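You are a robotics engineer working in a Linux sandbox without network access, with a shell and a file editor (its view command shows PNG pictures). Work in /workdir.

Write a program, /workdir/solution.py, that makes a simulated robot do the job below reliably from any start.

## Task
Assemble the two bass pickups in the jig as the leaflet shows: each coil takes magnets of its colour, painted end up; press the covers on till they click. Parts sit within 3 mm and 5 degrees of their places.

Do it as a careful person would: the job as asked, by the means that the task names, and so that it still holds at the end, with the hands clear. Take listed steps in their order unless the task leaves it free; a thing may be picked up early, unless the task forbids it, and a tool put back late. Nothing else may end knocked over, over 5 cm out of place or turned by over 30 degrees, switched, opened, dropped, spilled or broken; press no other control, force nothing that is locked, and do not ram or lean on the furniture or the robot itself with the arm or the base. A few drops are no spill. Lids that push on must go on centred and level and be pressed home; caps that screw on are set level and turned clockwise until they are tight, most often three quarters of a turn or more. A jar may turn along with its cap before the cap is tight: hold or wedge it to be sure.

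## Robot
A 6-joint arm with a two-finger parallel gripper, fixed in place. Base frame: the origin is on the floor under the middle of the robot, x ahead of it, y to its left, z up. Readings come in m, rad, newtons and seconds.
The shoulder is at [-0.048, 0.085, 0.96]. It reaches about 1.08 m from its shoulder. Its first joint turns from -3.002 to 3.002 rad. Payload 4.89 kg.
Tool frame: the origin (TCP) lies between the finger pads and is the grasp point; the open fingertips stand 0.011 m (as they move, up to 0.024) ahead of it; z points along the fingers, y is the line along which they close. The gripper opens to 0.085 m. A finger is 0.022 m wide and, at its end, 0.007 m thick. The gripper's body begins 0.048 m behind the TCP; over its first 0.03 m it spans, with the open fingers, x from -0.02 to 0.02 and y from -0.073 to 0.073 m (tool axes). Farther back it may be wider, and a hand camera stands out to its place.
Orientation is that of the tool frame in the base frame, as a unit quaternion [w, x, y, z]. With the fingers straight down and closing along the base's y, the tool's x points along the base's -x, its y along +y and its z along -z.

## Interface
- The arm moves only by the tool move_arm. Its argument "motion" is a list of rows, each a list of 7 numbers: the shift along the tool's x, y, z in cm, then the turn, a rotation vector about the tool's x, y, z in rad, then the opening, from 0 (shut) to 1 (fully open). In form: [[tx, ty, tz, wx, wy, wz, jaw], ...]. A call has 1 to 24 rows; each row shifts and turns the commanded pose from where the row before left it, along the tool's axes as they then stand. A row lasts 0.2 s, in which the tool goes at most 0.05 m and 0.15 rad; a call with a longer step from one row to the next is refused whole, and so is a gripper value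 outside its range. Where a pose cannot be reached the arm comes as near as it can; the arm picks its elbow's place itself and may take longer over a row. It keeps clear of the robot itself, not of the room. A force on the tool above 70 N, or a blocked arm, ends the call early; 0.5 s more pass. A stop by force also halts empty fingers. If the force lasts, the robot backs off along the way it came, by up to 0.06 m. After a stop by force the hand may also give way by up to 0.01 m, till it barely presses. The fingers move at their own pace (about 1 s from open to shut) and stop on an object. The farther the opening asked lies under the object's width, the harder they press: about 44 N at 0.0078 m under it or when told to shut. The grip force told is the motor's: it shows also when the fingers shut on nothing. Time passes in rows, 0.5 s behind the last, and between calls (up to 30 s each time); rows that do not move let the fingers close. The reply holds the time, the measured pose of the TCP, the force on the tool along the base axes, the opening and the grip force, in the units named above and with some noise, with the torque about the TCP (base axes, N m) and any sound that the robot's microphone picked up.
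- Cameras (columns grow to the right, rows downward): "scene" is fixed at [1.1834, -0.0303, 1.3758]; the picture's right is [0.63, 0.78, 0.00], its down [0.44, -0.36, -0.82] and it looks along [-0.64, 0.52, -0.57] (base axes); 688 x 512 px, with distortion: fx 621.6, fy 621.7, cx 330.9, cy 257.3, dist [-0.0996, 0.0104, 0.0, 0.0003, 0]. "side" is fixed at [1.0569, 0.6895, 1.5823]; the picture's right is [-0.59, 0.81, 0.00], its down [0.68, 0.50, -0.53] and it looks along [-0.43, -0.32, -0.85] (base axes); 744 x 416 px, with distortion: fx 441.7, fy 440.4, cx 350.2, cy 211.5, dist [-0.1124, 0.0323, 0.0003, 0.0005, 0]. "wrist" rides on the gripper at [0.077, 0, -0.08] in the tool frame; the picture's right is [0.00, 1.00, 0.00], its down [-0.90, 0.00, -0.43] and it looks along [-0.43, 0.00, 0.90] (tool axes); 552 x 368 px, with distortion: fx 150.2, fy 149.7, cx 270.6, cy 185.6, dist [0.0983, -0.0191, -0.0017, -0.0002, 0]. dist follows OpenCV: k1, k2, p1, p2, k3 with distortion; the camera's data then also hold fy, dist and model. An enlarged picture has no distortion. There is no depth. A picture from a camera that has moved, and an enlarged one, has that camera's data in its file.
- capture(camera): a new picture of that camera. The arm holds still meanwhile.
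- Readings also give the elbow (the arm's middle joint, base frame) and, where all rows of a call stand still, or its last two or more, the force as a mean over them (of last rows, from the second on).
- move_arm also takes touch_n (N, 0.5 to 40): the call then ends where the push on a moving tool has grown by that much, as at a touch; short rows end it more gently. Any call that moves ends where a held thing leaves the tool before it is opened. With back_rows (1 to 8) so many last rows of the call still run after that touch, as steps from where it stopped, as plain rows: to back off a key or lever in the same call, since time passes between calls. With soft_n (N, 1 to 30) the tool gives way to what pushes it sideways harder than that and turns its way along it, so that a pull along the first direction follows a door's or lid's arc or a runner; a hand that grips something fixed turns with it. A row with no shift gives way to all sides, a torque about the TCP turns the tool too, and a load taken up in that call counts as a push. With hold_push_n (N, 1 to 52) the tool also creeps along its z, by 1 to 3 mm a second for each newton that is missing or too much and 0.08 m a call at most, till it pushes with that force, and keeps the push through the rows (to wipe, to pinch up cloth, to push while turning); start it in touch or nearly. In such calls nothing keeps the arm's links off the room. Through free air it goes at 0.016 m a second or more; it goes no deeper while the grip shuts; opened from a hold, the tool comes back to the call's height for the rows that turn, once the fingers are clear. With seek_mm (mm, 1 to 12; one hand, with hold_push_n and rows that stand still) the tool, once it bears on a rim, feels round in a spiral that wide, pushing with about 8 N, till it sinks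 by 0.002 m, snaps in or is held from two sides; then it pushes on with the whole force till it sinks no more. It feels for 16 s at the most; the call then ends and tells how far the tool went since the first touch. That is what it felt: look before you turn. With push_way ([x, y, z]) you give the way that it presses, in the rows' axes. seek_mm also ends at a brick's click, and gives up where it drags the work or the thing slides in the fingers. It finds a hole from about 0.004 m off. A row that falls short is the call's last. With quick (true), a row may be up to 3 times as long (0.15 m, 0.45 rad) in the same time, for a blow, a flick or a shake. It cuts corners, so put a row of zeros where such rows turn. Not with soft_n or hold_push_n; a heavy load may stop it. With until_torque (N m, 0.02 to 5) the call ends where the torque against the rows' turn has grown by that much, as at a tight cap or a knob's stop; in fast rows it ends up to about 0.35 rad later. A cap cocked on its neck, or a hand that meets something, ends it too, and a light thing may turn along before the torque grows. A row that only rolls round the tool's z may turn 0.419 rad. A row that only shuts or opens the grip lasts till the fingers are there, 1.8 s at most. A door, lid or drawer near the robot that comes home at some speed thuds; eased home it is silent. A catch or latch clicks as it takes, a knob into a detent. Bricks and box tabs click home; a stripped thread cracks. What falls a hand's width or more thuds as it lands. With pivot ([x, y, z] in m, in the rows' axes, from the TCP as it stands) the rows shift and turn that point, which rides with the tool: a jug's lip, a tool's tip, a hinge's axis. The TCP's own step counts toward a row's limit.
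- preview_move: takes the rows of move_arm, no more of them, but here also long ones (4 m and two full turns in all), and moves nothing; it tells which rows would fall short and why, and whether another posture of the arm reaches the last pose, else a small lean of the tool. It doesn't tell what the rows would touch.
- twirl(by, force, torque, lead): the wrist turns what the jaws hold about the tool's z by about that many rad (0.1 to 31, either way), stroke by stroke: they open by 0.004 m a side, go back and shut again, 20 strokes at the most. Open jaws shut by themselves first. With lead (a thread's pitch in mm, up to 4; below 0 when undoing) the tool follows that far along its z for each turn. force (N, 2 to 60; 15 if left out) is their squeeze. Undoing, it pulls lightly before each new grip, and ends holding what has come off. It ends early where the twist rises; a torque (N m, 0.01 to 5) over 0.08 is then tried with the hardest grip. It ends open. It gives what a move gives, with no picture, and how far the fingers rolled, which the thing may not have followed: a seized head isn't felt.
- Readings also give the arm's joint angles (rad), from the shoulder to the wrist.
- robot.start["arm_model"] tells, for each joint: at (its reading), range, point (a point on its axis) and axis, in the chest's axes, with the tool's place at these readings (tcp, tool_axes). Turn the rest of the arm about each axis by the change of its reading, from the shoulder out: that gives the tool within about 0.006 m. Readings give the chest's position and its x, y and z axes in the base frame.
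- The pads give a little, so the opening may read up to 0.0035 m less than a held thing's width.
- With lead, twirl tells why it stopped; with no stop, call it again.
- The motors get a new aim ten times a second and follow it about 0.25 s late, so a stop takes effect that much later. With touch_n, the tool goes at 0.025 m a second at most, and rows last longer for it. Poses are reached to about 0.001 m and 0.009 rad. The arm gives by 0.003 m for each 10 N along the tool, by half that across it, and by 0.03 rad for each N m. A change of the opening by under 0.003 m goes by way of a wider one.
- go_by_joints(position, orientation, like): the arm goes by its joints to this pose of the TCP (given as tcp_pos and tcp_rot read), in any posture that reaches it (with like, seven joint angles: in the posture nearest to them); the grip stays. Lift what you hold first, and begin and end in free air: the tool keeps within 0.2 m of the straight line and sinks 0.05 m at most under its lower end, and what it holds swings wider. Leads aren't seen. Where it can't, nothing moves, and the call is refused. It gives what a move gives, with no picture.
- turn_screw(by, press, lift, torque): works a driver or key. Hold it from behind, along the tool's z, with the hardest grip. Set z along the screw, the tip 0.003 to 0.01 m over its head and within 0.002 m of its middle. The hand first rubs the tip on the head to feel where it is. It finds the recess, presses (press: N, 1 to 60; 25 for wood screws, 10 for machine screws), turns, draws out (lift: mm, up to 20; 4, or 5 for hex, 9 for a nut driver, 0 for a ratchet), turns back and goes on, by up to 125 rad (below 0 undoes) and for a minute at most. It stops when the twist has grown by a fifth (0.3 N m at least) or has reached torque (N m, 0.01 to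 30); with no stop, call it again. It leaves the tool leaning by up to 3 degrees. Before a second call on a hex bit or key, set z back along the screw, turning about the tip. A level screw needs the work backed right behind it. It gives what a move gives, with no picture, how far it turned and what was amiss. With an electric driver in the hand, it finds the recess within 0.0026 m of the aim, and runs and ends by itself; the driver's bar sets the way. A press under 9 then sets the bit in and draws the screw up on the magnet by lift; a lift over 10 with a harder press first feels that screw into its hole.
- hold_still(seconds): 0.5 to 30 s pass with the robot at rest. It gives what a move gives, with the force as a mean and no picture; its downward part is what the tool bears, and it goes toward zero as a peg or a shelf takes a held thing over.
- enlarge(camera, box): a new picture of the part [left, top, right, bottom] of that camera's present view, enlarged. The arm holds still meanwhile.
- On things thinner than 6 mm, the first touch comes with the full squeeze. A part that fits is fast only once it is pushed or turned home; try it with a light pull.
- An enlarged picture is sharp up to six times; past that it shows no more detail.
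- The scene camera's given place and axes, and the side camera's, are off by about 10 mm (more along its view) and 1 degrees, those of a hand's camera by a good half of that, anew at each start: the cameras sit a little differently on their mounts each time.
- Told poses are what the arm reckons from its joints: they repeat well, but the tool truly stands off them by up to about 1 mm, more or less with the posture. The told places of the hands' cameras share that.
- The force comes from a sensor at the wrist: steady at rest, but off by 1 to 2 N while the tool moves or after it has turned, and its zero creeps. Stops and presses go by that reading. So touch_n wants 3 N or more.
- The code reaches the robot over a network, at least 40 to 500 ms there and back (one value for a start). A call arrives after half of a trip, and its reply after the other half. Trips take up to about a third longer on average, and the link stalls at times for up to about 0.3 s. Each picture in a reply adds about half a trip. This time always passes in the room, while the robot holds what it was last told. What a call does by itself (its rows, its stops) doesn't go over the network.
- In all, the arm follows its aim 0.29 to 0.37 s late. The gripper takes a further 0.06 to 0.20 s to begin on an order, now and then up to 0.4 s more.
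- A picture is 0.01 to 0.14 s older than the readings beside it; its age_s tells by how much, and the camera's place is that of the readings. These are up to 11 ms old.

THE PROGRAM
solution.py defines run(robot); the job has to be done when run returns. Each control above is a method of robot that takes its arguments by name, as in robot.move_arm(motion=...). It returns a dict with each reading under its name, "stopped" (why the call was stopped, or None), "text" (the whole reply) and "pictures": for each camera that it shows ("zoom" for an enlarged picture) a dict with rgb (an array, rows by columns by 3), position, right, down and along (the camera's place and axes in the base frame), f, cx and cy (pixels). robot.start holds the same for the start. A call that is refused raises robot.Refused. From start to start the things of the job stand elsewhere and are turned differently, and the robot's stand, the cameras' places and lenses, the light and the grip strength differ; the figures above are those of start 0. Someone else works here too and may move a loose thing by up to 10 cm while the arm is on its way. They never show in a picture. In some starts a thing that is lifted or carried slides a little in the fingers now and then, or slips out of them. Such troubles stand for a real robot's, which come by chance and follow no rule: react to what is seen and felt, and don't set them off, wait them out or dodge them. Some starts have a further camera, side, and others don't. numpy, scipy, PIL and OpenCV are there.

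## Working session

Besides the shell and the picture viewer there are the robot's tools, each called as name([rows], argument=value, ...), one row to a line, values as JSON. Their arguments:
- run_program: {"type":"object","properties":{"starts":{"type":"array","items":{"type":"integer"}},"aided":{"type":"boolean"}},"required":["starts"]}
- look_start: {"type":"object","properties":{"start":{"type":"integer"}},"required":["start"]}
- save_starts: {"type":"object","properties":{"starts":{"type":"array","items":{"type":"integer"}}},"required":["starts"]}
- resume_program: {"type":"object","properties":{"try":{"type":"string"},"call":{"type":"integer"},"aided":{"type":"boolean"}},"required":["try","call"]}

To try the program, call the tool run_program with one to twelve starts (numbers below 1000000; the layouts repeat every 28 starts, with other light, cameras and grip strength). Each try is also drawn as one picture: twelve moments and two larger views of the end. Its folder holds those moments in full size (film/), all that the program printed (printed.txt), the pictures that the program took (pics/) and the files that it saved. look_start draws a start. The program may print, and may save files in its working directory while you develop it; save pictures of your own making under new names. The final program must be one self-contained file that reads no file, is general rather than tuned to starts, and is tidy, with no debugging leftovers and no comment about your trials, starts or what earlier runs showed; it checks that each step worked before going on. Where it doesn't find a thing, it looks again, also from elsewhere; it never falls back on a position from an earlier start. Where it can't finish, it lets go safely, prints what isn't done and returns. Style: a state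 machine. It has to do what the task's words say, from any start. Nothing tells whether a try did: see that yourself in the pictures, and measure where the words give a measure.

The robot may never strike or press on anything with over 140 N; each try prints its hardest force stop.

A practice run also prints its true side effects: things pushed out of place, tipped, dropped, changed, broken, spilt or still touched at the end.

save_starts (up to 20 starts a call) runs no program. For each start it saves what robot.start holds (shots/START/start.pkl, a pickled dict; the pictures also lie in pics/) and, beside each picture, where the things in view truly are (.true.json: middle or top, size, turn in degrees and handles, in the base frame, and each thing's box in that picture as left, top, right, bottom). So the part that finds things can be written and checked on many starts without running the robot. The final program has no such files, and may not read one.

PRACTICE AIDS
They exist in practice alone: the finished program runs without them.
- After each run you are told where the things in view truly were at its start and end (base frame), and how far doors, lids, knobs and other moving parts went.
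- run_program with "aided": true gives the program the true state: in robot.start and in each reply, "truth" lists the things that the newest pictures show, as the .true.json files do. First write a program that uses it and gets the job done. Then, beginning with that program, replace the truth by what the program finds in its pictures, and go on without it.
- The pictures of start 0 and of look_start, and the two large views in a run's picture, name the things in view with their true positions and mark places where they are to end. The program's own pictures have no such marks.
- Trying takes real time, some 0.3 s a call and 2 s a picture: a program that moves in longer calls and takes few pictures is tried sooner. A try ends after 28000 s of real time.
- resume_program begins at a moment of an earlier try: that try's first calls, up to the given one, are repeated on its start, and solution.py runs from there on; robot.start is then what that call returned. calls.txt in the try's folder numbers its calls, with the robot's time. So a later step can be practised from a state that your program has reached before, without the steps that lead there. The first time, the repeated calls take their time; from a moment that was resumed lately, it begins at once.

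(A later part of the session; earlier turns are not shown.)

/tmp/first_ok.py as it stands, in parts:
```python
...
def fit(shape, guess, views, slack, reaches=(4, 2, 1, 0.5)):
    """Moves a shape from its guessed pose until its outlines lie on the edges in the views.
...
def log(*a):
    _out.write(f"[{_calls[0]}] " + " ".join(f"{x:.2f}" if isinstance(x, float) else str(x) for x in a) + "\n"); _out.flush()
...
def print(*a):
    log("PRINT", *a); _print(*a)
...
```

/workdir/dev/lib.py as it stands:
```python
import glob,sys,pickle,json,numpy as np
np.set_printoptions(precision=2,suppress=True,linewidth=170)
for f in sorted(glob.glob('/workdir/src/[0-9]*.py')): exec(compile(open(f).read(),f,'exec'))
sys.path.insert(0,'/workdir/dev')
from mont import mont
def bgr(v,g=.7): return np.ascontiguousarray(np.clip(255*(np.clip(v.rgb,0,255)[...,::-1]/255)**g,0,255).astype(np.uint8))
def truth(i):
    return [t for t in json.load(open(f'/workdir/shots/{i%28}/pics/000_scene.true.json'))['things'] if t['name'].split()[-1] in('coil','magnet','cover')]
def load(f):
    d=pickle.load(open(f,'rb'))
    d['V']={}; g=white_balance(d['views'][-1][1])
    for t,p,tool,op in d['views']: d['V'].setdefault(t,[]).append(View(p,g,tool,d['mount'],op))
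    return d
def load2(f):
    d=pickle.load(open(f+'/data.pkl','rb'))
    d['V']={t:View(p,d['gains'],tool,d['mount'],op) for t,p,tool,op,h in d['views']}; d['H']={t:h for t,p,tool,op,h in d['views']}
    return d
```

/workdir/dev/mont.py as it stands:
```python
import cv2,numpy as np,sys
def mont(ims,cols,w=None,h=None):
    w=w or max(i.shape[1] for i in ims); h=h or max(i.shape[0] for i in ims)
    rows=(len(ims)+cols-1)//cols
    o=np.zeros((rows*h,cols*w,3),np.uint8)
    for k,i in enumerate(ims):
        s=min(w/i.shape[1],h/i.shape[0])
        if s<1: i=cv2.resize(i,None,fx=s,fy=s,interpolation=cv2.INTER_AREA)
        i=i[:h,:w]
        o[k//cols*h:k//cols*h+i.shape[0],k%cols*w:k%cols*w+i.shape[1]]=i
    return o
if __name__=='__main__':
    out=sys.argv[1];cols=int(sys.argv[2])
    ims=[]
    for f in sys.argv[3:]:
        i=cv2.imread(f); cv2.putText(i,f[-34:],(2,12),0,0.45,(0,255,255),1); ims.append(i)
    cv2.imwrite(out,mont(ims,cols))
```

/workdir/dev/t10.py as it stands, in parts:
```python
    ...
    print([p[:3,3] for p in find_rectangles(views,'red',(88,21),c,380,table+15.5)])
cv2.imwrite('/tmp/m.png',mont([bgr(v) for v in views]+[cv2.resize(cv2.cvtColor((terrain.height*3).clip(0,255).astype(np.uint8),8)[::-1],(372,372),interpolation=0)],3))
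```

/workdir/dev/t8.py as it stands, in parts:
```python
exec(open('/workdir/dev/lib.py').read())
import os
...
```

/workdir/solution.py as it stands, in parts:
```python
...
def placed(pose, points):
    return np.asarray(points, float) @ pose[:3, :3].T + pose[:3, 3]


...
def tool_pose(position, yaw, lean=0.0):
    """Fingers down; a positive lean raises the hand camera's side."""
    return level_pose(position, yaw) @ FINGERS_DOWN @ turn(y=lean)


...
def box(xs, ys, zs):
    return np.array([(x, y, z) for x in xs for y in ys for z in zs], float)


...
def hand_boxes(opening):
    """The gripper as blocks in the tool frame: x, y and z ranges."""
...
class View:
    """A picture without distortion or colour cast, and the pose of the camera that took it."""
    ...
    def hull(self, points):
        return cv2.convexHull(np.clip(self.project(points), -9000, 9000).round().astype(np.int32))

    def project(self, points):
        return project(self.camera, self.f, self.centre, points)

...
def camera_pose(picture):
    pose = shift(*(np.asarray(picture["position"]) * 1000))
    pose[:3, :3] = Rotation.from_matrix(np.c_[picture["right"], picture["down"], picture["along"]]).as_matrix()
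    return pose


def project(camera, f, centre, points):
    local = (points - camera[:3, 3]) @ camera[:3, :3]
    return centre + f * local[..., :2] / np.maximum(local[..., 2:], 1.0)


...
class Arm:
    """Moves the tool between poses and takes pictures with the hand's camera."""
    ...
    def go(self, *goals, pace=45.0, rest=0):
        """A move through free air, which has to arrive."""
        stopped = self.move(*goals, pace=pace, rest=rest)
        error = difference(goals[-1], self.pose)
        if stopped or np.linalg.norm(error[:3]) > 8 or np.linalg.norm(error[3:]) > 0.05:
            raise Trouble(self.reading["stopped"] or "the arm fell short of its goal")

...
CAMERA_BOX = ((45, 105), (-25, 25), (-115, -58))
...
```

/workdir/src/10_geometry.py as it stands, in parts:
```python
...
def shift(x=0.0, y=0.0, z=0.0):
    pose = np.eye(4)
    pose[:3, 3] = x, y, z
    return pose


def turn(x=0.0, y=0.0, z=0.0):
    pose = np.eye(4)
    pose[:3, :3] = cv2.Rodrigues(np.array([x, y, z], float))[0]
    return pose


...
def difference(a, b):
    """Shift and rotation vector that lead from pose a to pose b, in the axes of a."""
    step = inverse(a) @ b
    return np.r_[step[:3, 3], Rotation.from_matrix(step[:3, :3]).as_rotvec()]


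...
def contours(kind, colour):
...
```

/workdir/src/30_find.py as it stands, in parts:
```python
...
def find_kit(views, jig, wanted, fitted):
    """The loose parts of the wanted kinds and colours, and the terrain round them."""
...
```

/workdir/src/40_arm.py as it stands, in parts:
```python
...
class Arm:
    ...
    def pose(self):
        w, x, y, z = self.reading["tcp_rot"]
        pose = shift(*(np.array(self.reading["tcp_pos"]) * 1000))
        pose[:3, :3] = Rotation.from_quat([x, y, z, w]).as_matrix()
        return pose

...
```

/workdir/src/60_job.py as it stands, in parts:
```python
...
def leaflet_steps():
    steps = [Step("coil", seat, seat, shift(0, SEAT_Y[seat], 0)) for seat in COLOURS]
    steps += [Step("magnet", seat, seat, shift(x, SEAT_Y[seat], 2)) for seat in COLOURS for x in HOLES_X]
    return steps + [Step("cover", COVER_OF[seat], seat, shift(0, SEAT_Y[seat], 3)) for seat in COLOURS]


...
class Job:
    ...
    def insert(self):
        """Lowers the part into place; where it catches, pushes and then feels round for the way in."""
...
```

```bash
cd /workdir; cat > dev/rep.sh <<'E'
for d in runs/$1_start*; do echo "== $d"; grep -E "PRINT|>>|SEEK|REVIEW|set down|early|cal |Error|File" $d/log.txt | grep -v "{'heard': 'snap'}" | cut -c1-${2:-220}; done
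E
sh dev/rep.sh 012
```

```text
== runs/012_start1
[26] cal 12 [515.27 505.4  760.04] 3.59 0.24 [ 84.92  -0.02 -85.54]
[47] PRINT carry: the blue coil is not seen in the fingers
[48] PRINT set_down: there is no room to put the blue coil down
[49] PRINT set_down: there is no room to put the blue coil down
[50] PRINT set_down: there is no room to put the blue coil down
[51] PRINT set_down: there is no room to put the blue coil down
[52] PRINT set_down: there is no room to put the blue coil down
[53] PRINT set_down: there is no room to put the blue coil down
[54] PRINT set_down: there is no room to put the blue coil down
[55] PRINT set_down: there is no room to put the blue coil down
[56] PRINT set_down: there is no room to put the blue coil down
[57] PRINT set_down: there is no room to put the blue coil down
[60] PRINT Not fitted: blue coil, red coil, blue magnet, blue magnet, blue magnet, blue magnet, red magnet, red magnet, red magnet, red magnet, cream cover, black cover
== runs/012_start16
[26] cal 12 [665.45 454.52 760.09] -3.55 0.17 [ 75.99   3.3  -72.8 ]
[139]    >> {'stopped': 'stopped in row 16: the held thing left the tool; the commanded pose is now the measured one', 'stopped in row 16': 'the held thing left the tool; the commanded pose is now the measured one'}
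[139] PRINT carry: stopped in row 16: the held thing left the tool; the commanded pose is now the measured one
[143]  REVIEW doubts [('blue', 'magnet', False)]
[145]  REVIEW doubts [('blue', 'magnet', False)]
[185]  touched early -0.55
[189] set down [805.14 334.21 745.28] 90.35 True 0.46 yaw 1.57 lean -0.11
[197]  touched early -0.43
[202] set down [525.68 374.74 750.04] 0.16 True 0.38 yaw 1.57 lean 61.42
[302]  touched early 2.47
[371] PRINT Both pickups are assembled.
== runs/012_start18
[26] cal 12 [614.98 504.74 760.07] -2.54 0.27 [ 71.7   -0.75 -70.47]
[60] PRINT examine: the blue coil is not where it was
[64]  REVIEW doubts [('blue', 'coil', False)]
[66]  REVIEW doubts [('blue', 'coil', False)]
[111]    >> {'stopped': 'stopped in row 11: the held thing left the tool; the commanded pose is now the measured one', 'stopped in row 11': 'the held thing left the tool; the commanded pose is now the measured one'}
[111] PRINT carry: stopped in row 11: the held thing left the tool; the commanded pose is now the measured one
[115]  REVIEW doubts [('red', 'coil', False)]
[117]  REVIEW doubts [('red', 'coil', False)]
[147] PRINT survey: no loose red coil is in sight
[151]  REVIEW doubts [('red', 'coil', False)]
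[153]  REVIEW doubts [('red', 'coil', False)]
[183] PRINT survey: no loose red coil is in sight
[187]  REVIEW doubts [('red', 'coil', False)]
[189]  REVIEW doubts [('red', 'coil', False)]
[219] PRINT survey: no loose red coil is in sight
[223]  REVIEW doubts [('red', 'coil', False)]
[225]  REVIEW doubts [('red', 'coil', False)]
[255] PRINT survey: no loose red coil is in sight
[259]  REVIEW doubts [('red', 'coil', False)]
[261]  REVIEW doubts [('red', 'coil', False)]
[291] PRINT survey: no loose red coil is in sight
[295]  REVIEW doubts [('red', 'coil', False)]
[297]  REVIEW doubts [('red', 'coil', False)]
[327] PRINT survey: no loose red coil is in sight
[331]  REVIEW doubts [('red', 'coil', False)]
[333]  REVIEW doubts [('red', 'coil', False)]
[363] PRINT survey: no loose red coil is in sight
[367]  REVIEW doubts [('red', 'coil', False)]
[369]  REVIEW doubts [('red', 'coil', False)]
[399] PRINT survey: no loose red coil is in sight
[403]  REVIEW doubts [('red', 'coil', False)]
[405]  REVIEW doubts [('red', 'coil', False)]
[435] PRINT survey: no loose red coil is in sight
[439]  REVIEW doubts [('red', 'coil', False)]
[441]  REVIEW doubts [('red', 'coil', False)]
[471] PRINT survey: no loose red coil is in sight
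[472] PRINT Not fitted: red coil, blue magnet, blue magnet, blue magnet, blue magnet, red magnet, red magnet, red magnet, red magnet, cream cover, black cover
== runs/012_start27
[26] cal 12 [565.   504.55 759.48] -0.73 0.16 [ 76.35  -1.16 -71.45]
[152] PRINT examine: the blue magnet is not where it was
[156]  REVIEW doubts [('blue', 'magnet', False)]
[158]  REVIEW doubts [('blue', 'magnet', False)]
[179] set down [425.16 544.37 744.67] 89.95 True 0.44 yaw 1.57 lean 0.14
[187]  touched early -0.88
[192] set down [384.19 544.69 758.82] 0.62 True 10.07 yaw -0.00 lean 61.26
[198] PRINT examine: the blue magnet is not where it was
[202]  REVIEW doubts [('blue', 'magnet', False)]
[204]  REVIEW doubts [('blue', 'magnet', False)]
[223]  touched early 17.13
[223] PRINT grasp: the fingers met something on their way down
[228]  REVIEW doubts [('blue', 'magnet', False)]
[230]  REVIEW doubts [('blue', 'magnet', False)]
[248]  touched early -1.38
[250] PRINT set_down: there is no room to put the blue magnet down
[251] PRINT set_down: there is no room to put the blue magnet down
[252] PRINT set_down: there is no room to put the blue magnet down
[253] PRINT set_down: there is no room to put the blue magnet down
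[254] PRINT set_down: there is no room to put the blue magnet down
[255] PRINT set_down: there is no room to put the blue magnet down
[256] PRINT set_down: there is no room to put the blue magnet down
[257] PRINT set_down: there is no room to put the blue magnet down
[260] PRINT Not fitted: blue magnet, red magnet, red magnet, red magnet, red magnet, cream cover, black cover
```

```bash
cd /workdir && grep -E "inhand|grasp" runs/012_start1/log.txt; grep -h inhand runs/012_start{16,18,27}/log.txt; sed -n '/^\[146\]/,/^\[250\]/p' runs/012_start27/log.txt | cut -c1-200 | grep -v -E "survey|REVIEW"; cat > /tmp/v.py <<'E'
exec(open('/workdir/dev/lib.py').read())
ims=[]
for run,ks in eval(sys.argv[2]):
    d=load2('runs/'+run)
    for k in ks:
        k=min(d['V'],key=lambda a:abs(a-k)); im=bgr(d['V'][k]); cv2.putText(im,f'{run} {k}',(2,12),0,.45,(0,255,255)); ims.append(im)
cv2.imwrite('/tmp/m.png',mont(ims,int(sys.argv[1])))
E
cp /tmp/v.py dev/v.py; python dev/v.py 3 "[('012_start1',[47]),('012_start18',[115,123]),('012_start27',[150,152,185,196,198,221])]"
```

```text
[45] grasp 21.20 32.30 [ 0.  -0.7  0.4] held [-0.08  0.1  28.85]
[47]  inhand [-1.71 -0.5  -2.75] [ 0.29  2.03 -2.36] [0.3  0.2  0.08 0.09 0.8  1.  ] 21.20
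[47]  inhand [-0.02 -0.07  0.54] [-0.01 -0.32  0.2 ] [0.75 0.99 1.   1.   1.   1.  ] 20.80
[72]  inhand [-0.28 -0.09  0.24] [ 0.32 -0.02  0.04] [0.7 1.  1.  1.  1.  1. ] 21.20
[97]  inhand [-0.34 -0.06  0.51] [ 0.01 -0.02 -0.  ] [0.97 0.93] 9.20
[116]  inhand [ 0.39  0.06 -0.76] [-0.   -0.28  0.  ] [0.59 0.93] 9.60
[166]  inhand [ 0.3  -0.08 -0.47] [-0.03 -0.04 -0.  ] [0.74 0.8 ] 9.20
[213]  inhand [ 0.17 -0.06 -0.3 ] [ 0.03  0.   -0.  ] [0.56 1.  ] 9.20
[237]  inhand [ 0.18 -0.04 -0.21] [ 0.02  0.22 -0.  ] [0.9 0.9] 9.60
[261]  inhand [ 0.27 -0.05 -0.55] [-0.02 -0.16  0.  ] [0.63 0.92] 9.20
[286]  inhand [-0.14  0.1  -0.15] [-0.03 -0.19  0.  ] [0.53 0.97] 9.60
[306]  inhand [-0.19 -0.03  0.14] [-0.05 -0.25  0.01] [1. 1.] 9.20
[330]  inhand [-0.29 -0.11 -0.39] [-0.01 -0.35  0.11] [0.77 0.94 0.71 0.92 0.83] 26.40
[355]  inhand [-0.05 -0.16  0.37] [ 0.15 -0.3   0.25] [0.97 0.84 0.82 0.88 0.87] 26.40
[87]  inhand [-0.21  0.25  0.6 ] [ 0.05 -0.2   0.17] [0.69 1.   1.   1.   1.   1.  ] 20.70
[47]  inhand [-0.08  0.03  0.15] [-0.15  0.1  -0.07] [0.92 1.   0.96 1.   1.   1.  ] 20.90
[72]  inhand [-0.14 -0.04  0.28] [-0.04 -0.08  0.15] [0.78 1.   1.   1.   1.   1.  ] 20.90
[97]  inhand [-0.07 -0.03 -0.43] [-0.01 -0.11  0.  ] [0.85 0.81] 9.70
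[119]  inhand [ 0.37 -0.06 -0.73] [-0.05 -0.43  0.  ] [0.82 0.9 ] 9.70
[138]  inhand [-0.08 -0.07 -0.3 ] [-0.02 -0.32  0.  ] [0.47 0.94] 9.70
```

View /tmp/m.png

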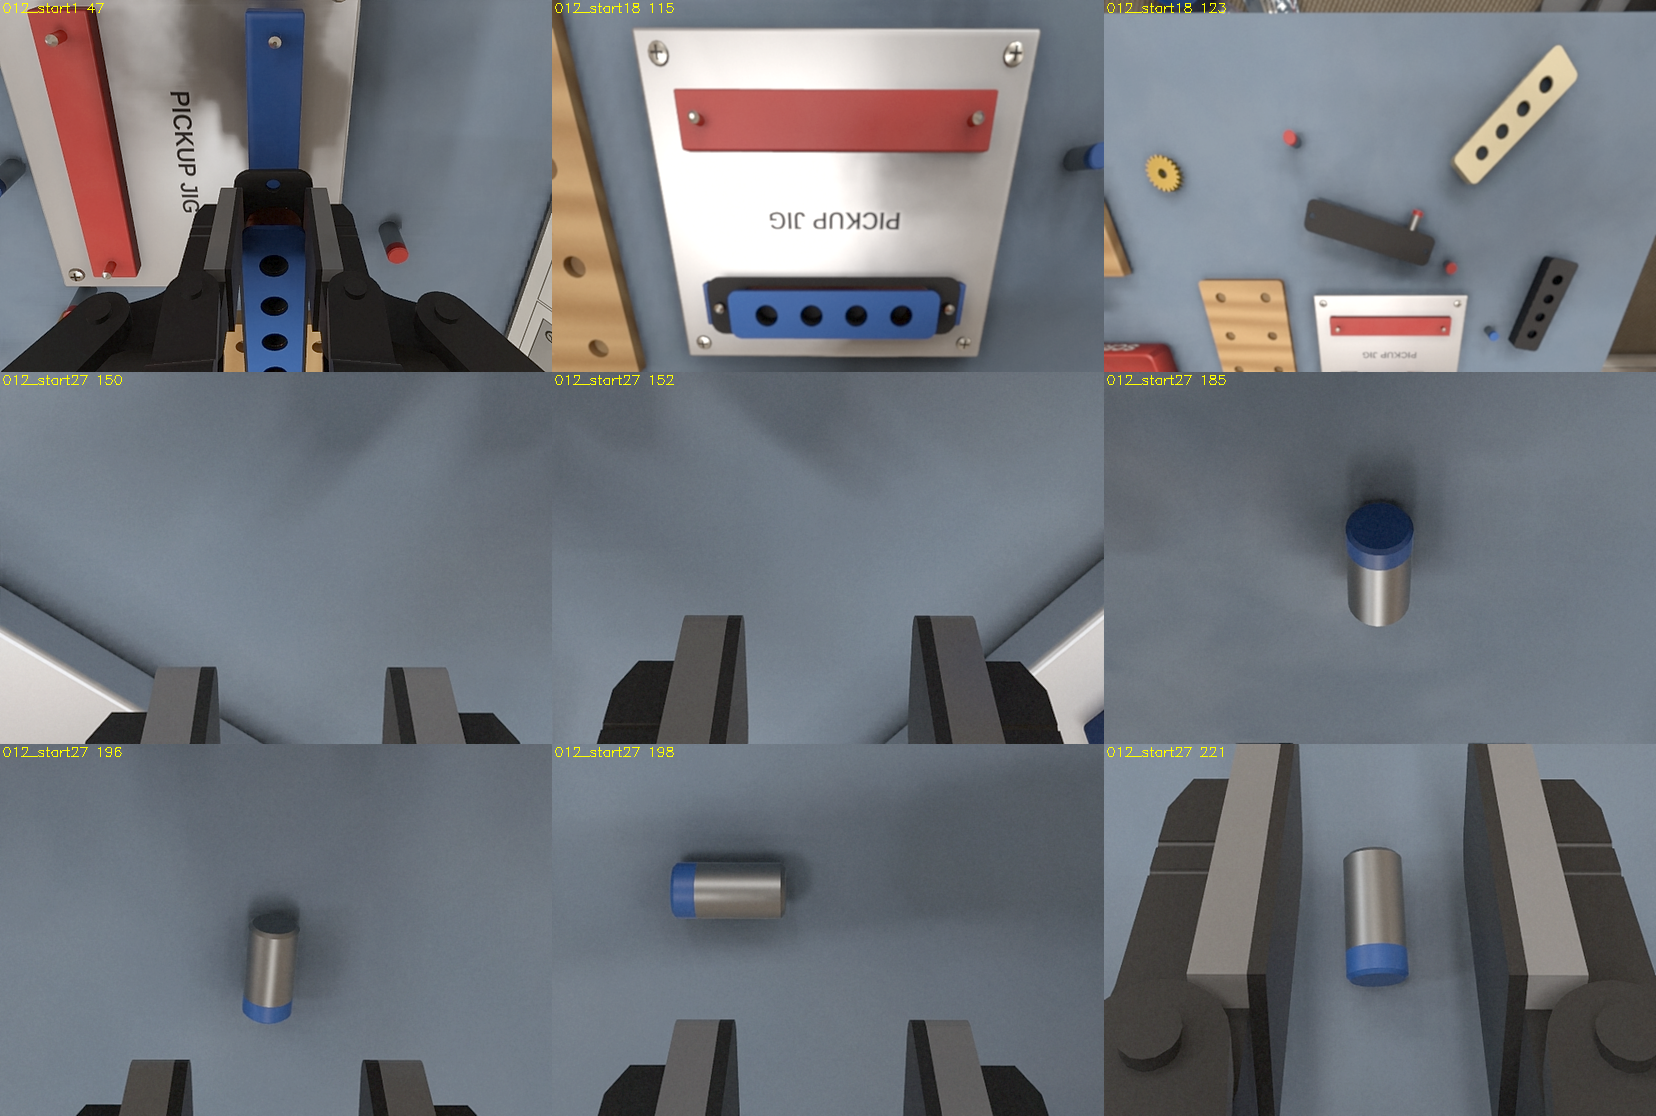

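```bash
cd /workdir && awk -F'[][]' '$2>=170 && $2<=250' runs/012_start27/log.txt | cut -c1-200 | grep -v -E "survey|REVIEW"; ls runs/012_start27/film; sed -n 186,194p runs/012_start27/calls.txt;  awk -F'[][]' '$2>=100 && $2<=112' runs/012_start18/log.txt | cut -c1-200; cat > /tmp/t.py <<'E'
exec(open('/workdir/dev/lib.py').read())
d=load2('runs/012_start1'); v=d['V'][47]; H=d['H'][47]
shape=contours('coil','blue'); res=[]
for p in np.radians(np.arange(-90,91,5)):
    g=v.tool@H@shift(z=14.5)@turn(y=p)@shift(z=-14.5)
    f=fit(shape,g,[v],(4,.5,4,.02,.1,.02),(6,4,2,1,.5)); res.append((f.support.mean(),p,f))
for s,p,f in sorted(res,key=lambda r:-r[0])[:3]:
    print(s,np.degrees(p),difference(v.tool@H@shift(z=14.5),f.pose@shift(z=14.5))*[1,1,1,57.3,57.3,57.3],f.support)
views=[d['V'][k] for k in sorted(d['V']) if 27<k<39]; print(len(views))
loose,terrain=find_kit(views,d['jig'],sorted({(s.kind,s.colour) for s in leaflet_steps()}),[])
cv2.imwrite('/tmp/m.png',mont([bgr(v) for v in views[:5]]+[cv2.resize(cv2.cvtColor(np.where(terrain.height>0,60+terrain.height*3,0).clip(0,255).astype(np.uint8),8)[::-1],(372,372),interpolation=0)],3))
E
python /tmp/t.py
```

```text
[170] choose blue magnet [666.24 653.5  744.82] cost 108.79 yaw 1.81 lean -0.16
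[174] examine [ 2.04  1.07 -0.41] foot 4.83 tilt 1.56 0.74
[177] grasp 9.40 17.20 [-0.6 -0.5  4.1] held [ 5.61 -0.47 19.54]
[179] set down [425.16 544.37 744.67] 89.95 True 0.44 yaw 1.57 lean 0.14
[181] choose blue magnet [425.16 544.37 744.67] cost 3.14 yaw -1.57 lean -28.59
[185] examine [-0.1   0.38 -0.2 ] foot 4.95 tilt 1.57 0.93
[187]  touched early -0.88
[189] grasp 9.40 20.60 [-0.1 -0.2 -0.6] held [-10.02   0.33  31.34]
[192] set down [384.19 544.69 758.82] 0.62 True 10.07 yaw -0.00 lean 61.26
[194] choose blue magnet [384.19 544.69 758.82] cost 1.39 yaw 1.39 lean -0.28
[198] PRINT examine: the blue magnet is not where it was
[216] choose blue magnet [400.03 543.25 745.41] cost 14.22 yaw -0.23 lean 61.80
[221] examine [ 0.11 -0.76 -0.66] foot 5.17 tilt 1.56 0.95
[223]  touched early 17.13
[223] PRINT grasp: the fingers met something on their way down
[242] choose blue magnet [399.63 543.86 743.74] cost 1.21 yaw 2.78 lean 0.31
[246] examine [ 0.22 -1.17  1.03] foot 5.17 tilt 1.56 0.87
[248]  touched early -1.38
[250] grasp 9.70 16.80 [ 0.2 -0.1 -0.3] held [-13.68   0.12  19.87]
[250] PRINT set_down: there is no room to put the blue magnet down
00_0s.png
01_22s.png
02_46s.png
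03_76s.png
04_101s.png
05_132s.png
06_169s.png
07_214s.png
08_269s.png
09_342s.png
10_426s.png
11_501s.png
186 357.2 s move_arm
187 359.4 s move_arm
188 360.5 s move_arm
189 362.4 s move_arm
190 368.2 s move_arm
191 370.1 s move_arm
192 371.4 s move_arm
193 373.1 s move_arm
194 374.2 s move_arm
[101] choose red coil [694.19 357.03 748.12] cost 1.53 yaw 3.06 lean 0.25
[107] examine [-0.31 -0.28 -0.  ] foot 0.30 tilt 0.00 0.98
[110] grasp 20.70 19.10 [ 0.1 -0.1  0.5] held [-0.22  0.62 29.23]
[111]    >> {'stopped': 'stopped in row 11: the held thing left the tool; the commanded pose is now the measured one', 'stopped in row 11': 'the held thing left the tool; the commanded pose is now the
[111] PRINT carry: stopped in row 11: the held thing left the tool; the commanded pose is now the measured one
0.4663082189677934 -10.0 [ 6.61  0.14 -2.31 -0.5  -1.18  1.1 ] [0.36 0.18 0.17 0.09 1.   1.  ]
0.43777056277056275 -5.0 [ 5.1  -0.12 -0.37 -0.67  0.59  1.63] [0.34 0.2  0.08 0.   1.   1.  ]
0.4178027035864784 5.0 [ 1.93 -0.37  3.08 -0.54  2.22  2.27] [0.3  0.2  0.08 0.13 0.8  1.  ]
6
```

View /tmp/m.png

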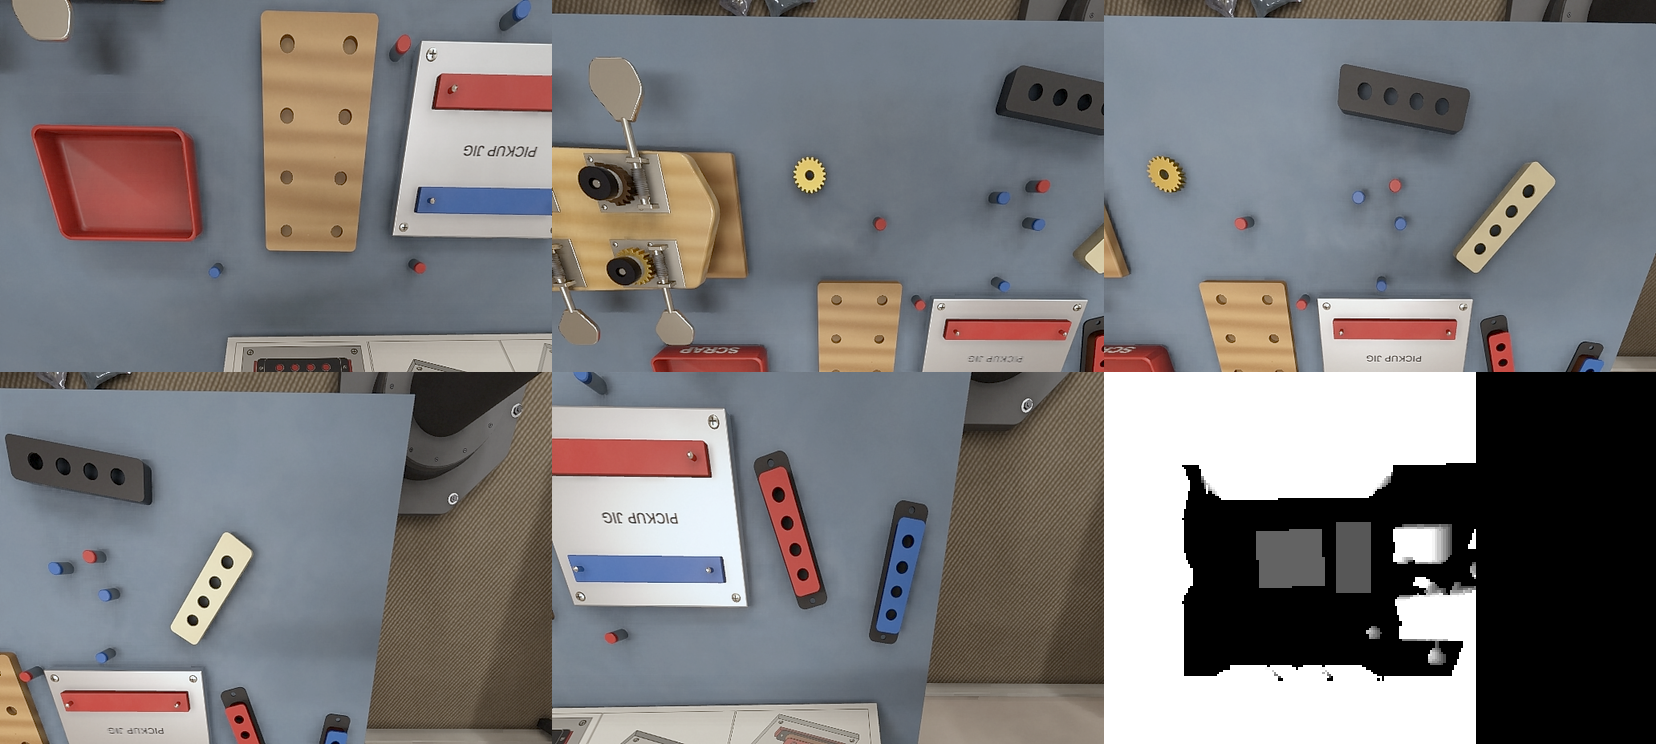

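```bash
cd /workdir && grep -E "choose|examine" runs/012_start1/log.txt; ls runs/012_start1/film; sed -n 39,50p runs/012_start1/calls.txt | tr '\n' ';'; python dev/v.py 3 "[('012_start1',[40,42,47])]"; cp /tmp/m.png /tmp/a.png; cd runs/012_start1/film; python - <<'E'
import cv2,glob,sys,numpy as np
sys.path.insert(0,'/workdir/dev')
from mont import mont
fs=sorted(glob.glob('*.png'))[7:10]
a=cv2.imread('/tmp/a.png'); b=mont([cv2.imread(f) for f in fs],3,552,412)
cv2.imwrite('/tmp/m.png',np.vstack([a,b]))
E
```

```text
[38] choose blue coil [310.89 547.64 748.08] cost 33.35 yaw -1.72 lean 0.18
[42] examine [-1.22  0.65  2.51] foot 2.81 tilt 0.03 0.58
00_0s.png
01_9s.png
02_16s.png
03_29s.png
04_34s.png
05_49s.png
06_56s.png
07_75s.png
08_82s.png
09_96s.png
10_103s.png
11_114s.png
39 75.4 s move_arm;40 75.8 s enlarge;41 79.9 s move_arm;42 80.2 s enlarge;43 82.3 s move_arm;44 84.3 s move_arm;45 86.4 s move_arm;46 91.0 s move_arm;47 91.3 s enlarge;48 93.1 s move_arm;49 94.7 s move_arm;50 96.3 s move_arm;
```

View /tmp/m.png

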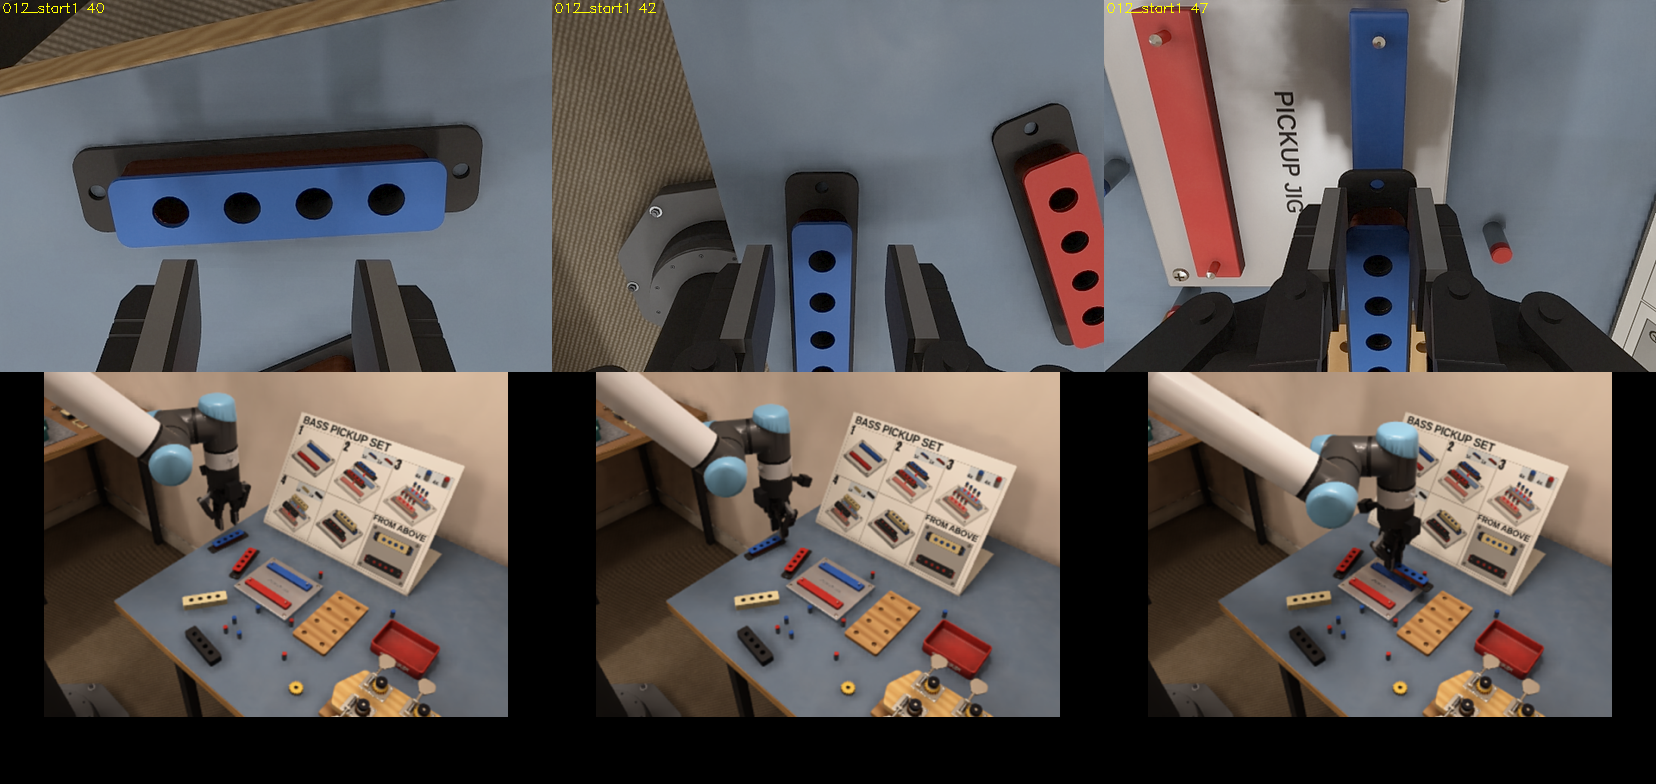

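```bash
cd /workdir && cat src/[0-9]*.py dev/tail.py > solution.py; cat >> solution.py <<'E'
def run(robot):
    import pickle
    s=robot.start; print({k:s[k] for k in ('tcp_pos','force','joint angles')}, 'arm_model' in s, list(s['pictures']))
    w,x,y,z=s['tcp_rot']; R=Rotation.from_quat([x,y,z,w]).as_matrix()
    for k in range(4):
        d=R.T@[0,0,-.2]
        r=robot.move_arm(motion=[[*map(float,d),0,0,0,20/85]]+[[0,0,0,0,0,0,20/85]]*2); print(r['tcp_pos'],r['force'],r['wrist_torque'],r['stopped'])
    for cam in ('scene','side'):
        p=robot.capture(camera=cam)['pictures'][cam]; v=View(p,np.ones(3)); c=v.project(np.array([520,530,800.]))
        p=robot.enlarge(camera=cam,box=[int(c[0]-110),int(c[1]-80),int(c[0]+110),int(c[1]+80)])['pictures']['zoom']; cv2.imwrite(cam+'_z.png',p['rgb'][...,::-1])
E
```

```text
(no output)
```

resume_program(try="012_start27", call=222)

```text
start 27: the program ran to its end; ended at 436 s after 8 calls; force stops 0; side effects: bp coil blue is still touched; picture: runs/013_start27/film.png
truly, at the start (base frame, m): red pickup coil middle [0.506, 0.364, 0.748], turned 85.0 degrees; red pole magnet middle [0.681, 0.326, 0.75], turned -9.0 degrees; red pole magnet middle [0.558, 0.289, 0.75], turned -130.0 degrees; red pole magnet middle [0.662, 0.434, 0.75], turned 64.0 degrees; red pole magnet middle [0.771, 0.424, 0.75], turned 14.0 degrees; blue pickup coil middle [0.445, 0.564, 0.748], turned 107.0 degrees; blue pole magnet middle [0.628, 0.416, 0.75], turned 81.0 degrees; blue pole magnet middle [0.642, 0.368, 0.75], turned 13.0 degrees; blue pole magnet middle [0.668, 0.655, 0.745], turned 26.0 degrees; blue pole magnet middle [0.581, 0.386, 0.75], turned -89.0 degrees; black pickup cover middle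 [0.388, 0.428, 0.748], turned 24.0 degrees; cream pickup cover middle [0.401, 0.288, 0.748], turned 50.0 degrees
truly, at the end (base frame, m): red pickup coil middle [0.565, 0.469, 0.768], turned 180.0 degrees; red pole magnet middle [0.681, 0.326, 0.75], turned -9.0 degrees; red pole magnet middle [0.558, 0.289, 0.75], turned -130.0 degrees; red pole magnet middle [0.662, 0.434, 0.75], turned 64.0 degrees; red pole magnet middle [0.771, 0.424, 0.75], turned 14.0 degrees; blue pickup coil middle [0.565, 0.541, 0.768], turned 180.0 degrees; blue pole magnet middle [0.556, 0.541, 0.772], turned 3.0 degrees; blue pole magnet middle [0.575, 0.541, 0.772], turned -49.0 degrees; blue pole magnet middle [0.4, 0.543, 0.745], turned 79.0 degrees; black pickup cover middle [0.388, 0.428, 0.748], turned 24.0 degrees; cream pickup cover middle [0.401, 0.288, 0.748], turned 50.0 degrees; magnet rack middle [0.7, 0.56, 0.744], turned 25.0 degrees; leaflet middle [0.588, 0.801, 0.873], turned -5.0 degrees; spare gear wheel middle [0.755, 0.335, 0.744], turned -180.0 degrees; scrap tray middle [0.86, 0.535, 0.754], turned 0.0 degrees
{'tcp_pos': [0.4191, 0.539, 0.7798], 'force': [-0.9, 0.1, 1.1], 'joint angles': [0.546, 0.998, 0.0, 1.147, 1.208, 0.953, 0.403]} True []
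[0.4195, 0.5391, 0.7789] [-1.1, 0.0, 3.5] [0.02, -0.35, -0.02] None
[0.4191, 0.5391, 0.7779] [-3.3, -1.5, 6.8] [-0.01, -0.69, -0.16] None
[0.4191, 0.5394, 0.7769] [-4.1, -1.5, 9.6] [-0.02, -1.0, -0.19] None
[0.4191, 0.5398, 0.7757] [-5.2, -2.6, 13.1] [-0.01, -1.33, -0.26] None
```

```bash
cd /workdir && python dev/mont.py /tmp/m.png 2 runs/013*/*_z.png
```

```text
(no output)
```

View /tmp/m.png

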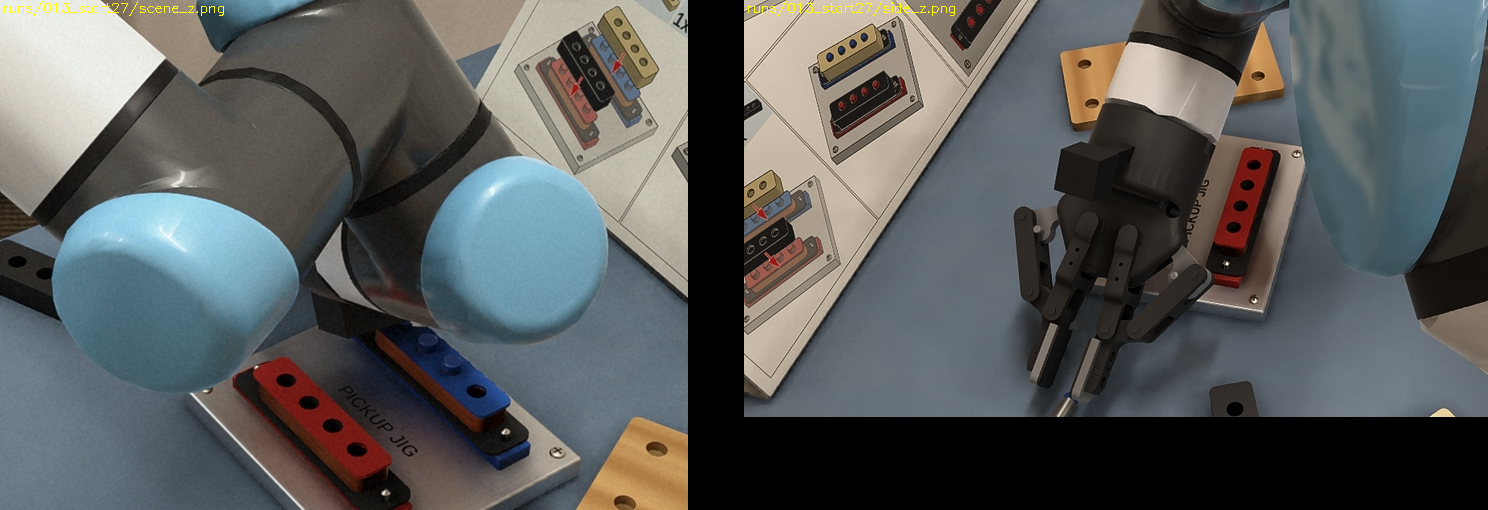

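```bash
cd /workdir && cat src/[0-9]*.py dev/tail.py > solution.py; cat >> solution.py <<'E'
def run(robot):
    arm=Arm(robot); arm.opening=20
    p=robot.start['pictures']['scene']; cam=camera_pose(p); d=cam[:3,3]-np.array([600,350,1100.]); az=np.arctan2(d[1],d[0])
    for k,(yaw,lean) in enumerate(((az+np.pi/2,0),(az,-0.3),(az+np.pi,0.3))):
        arm.go(tool_pose((600,350,1100),yaw,lean),rest=3)
        v=View(p,np.ones(3)); c=v.project(placed(arm.pose,(0,0,-70)))
        c[1]=max(c[1],115)
        q=robot.enlarge(camera='scene',box=[int(c[0]-140),int(c[1]-115),int(c[0]+140),int(c[1]+115)])['pictures']['zoom']; v=View(q,np.ones(3))
        im=np.ascontiguousarray((255*(q['rgb'][...,::-1]/255)**.55).astype(np.uint8))
        for b in hand_boxes(20)+[CAMERA_BOX]: cv2.polylines(im,[v.hull(placed(arm.pose,box(*b)))],True,(0,255,0),1)
        cv2.imwrite(f'h{k}_z.png',im)
E
```

```text
(no output)
```

run_program(starts=[0], aided=true)

```text
start 0: the program ran to its end; ended at 16 s after 7 calls; force stops 0; side effects: none; picture: runs/014_start0/film.png
truly, at the start (base frame, m): red pickup coil middle [0.671, 0.325, 0.748], turned 157.0 degrees; red pole magnet middle [0.747, 0.618, 0.75], turned 152.0 degrees; red pole magnet middle [0.879, 0.451, 0.75], turned -27.0 degrees; red pole magnet middle [0.58, 0.339, 0.75], turned 134.0 degrees; red pole magnet middle [0.6, 0.625, 0.75], turned 160.0 degrees; blue pickup coil middle [0.519, 0.614, 0.748], turned 177.0 degrees; blue pole magnet middle [0.634, 0.427, 0.75], turned -19.0 degrees; blue pole magnet middle [0.562, 0.529, 0.75], turned 76.0 degrees; blue pole magnet middle [0.737, 0.659, 0.75], turned -38.0 degrees; blue pole magnet middle [0.757, 0.333, 0.75], turned 64.0 degrees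; black pickup cover middle [0.49, 0.405, 0.748], turned -180.0 degrees; cream pickup cover middle [0.523, 0.3, 0.748], turned 6.0 degrees
truly, at the end (base frame, m): red pickup coil middle [0.671, 0.325, 0.748], turned 157.0 degrees; red pole magnet middle [0.747, 0.618, 0.75], turned 152.0 degrees; red pole magnet middle [0.879, 0.451, 0.75], turned -27.0 degrees; red pole magnet middle [0.58, 0.339, 0.75], turned 134.0 degrees; red pole magnet middle [0.6, 0.625, 0.75], turned 160.0 degrees; blue pickup coil middle [0.519, 0.614, 0.748], turned 177.0 degrees; blue pole magnet middle [0.634, 0.427, 0.75], turned -19.0 degrees; blue pole magnet middle [0.562, 0.529, 0.75], turned 76.0 degrees; blue pole magnet middle [0.737, 0.659, 0.75], turned -38.0 degrees; blue pole magnet middle [0.757, 0.333, 0.75], turned 64.0 degrees; black pickup cover middle [0.49, 0.405, 0.748], turned -180.0 degrees; cream pickup cover middle [0.523, 0.3, 0.748], turned 6.0 degrees; spare gear wheel middle [0.855, 0.335, 0.744], turned 180.0 degrees; magnet rack middle [0.81, 0.505, 0.744], turned 0.0 degrees
```

```bash
cd /workdir && python dev/mont.py /tmp/m.png 3 runs/014*/*_z.png
```

```text
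(no output)
```

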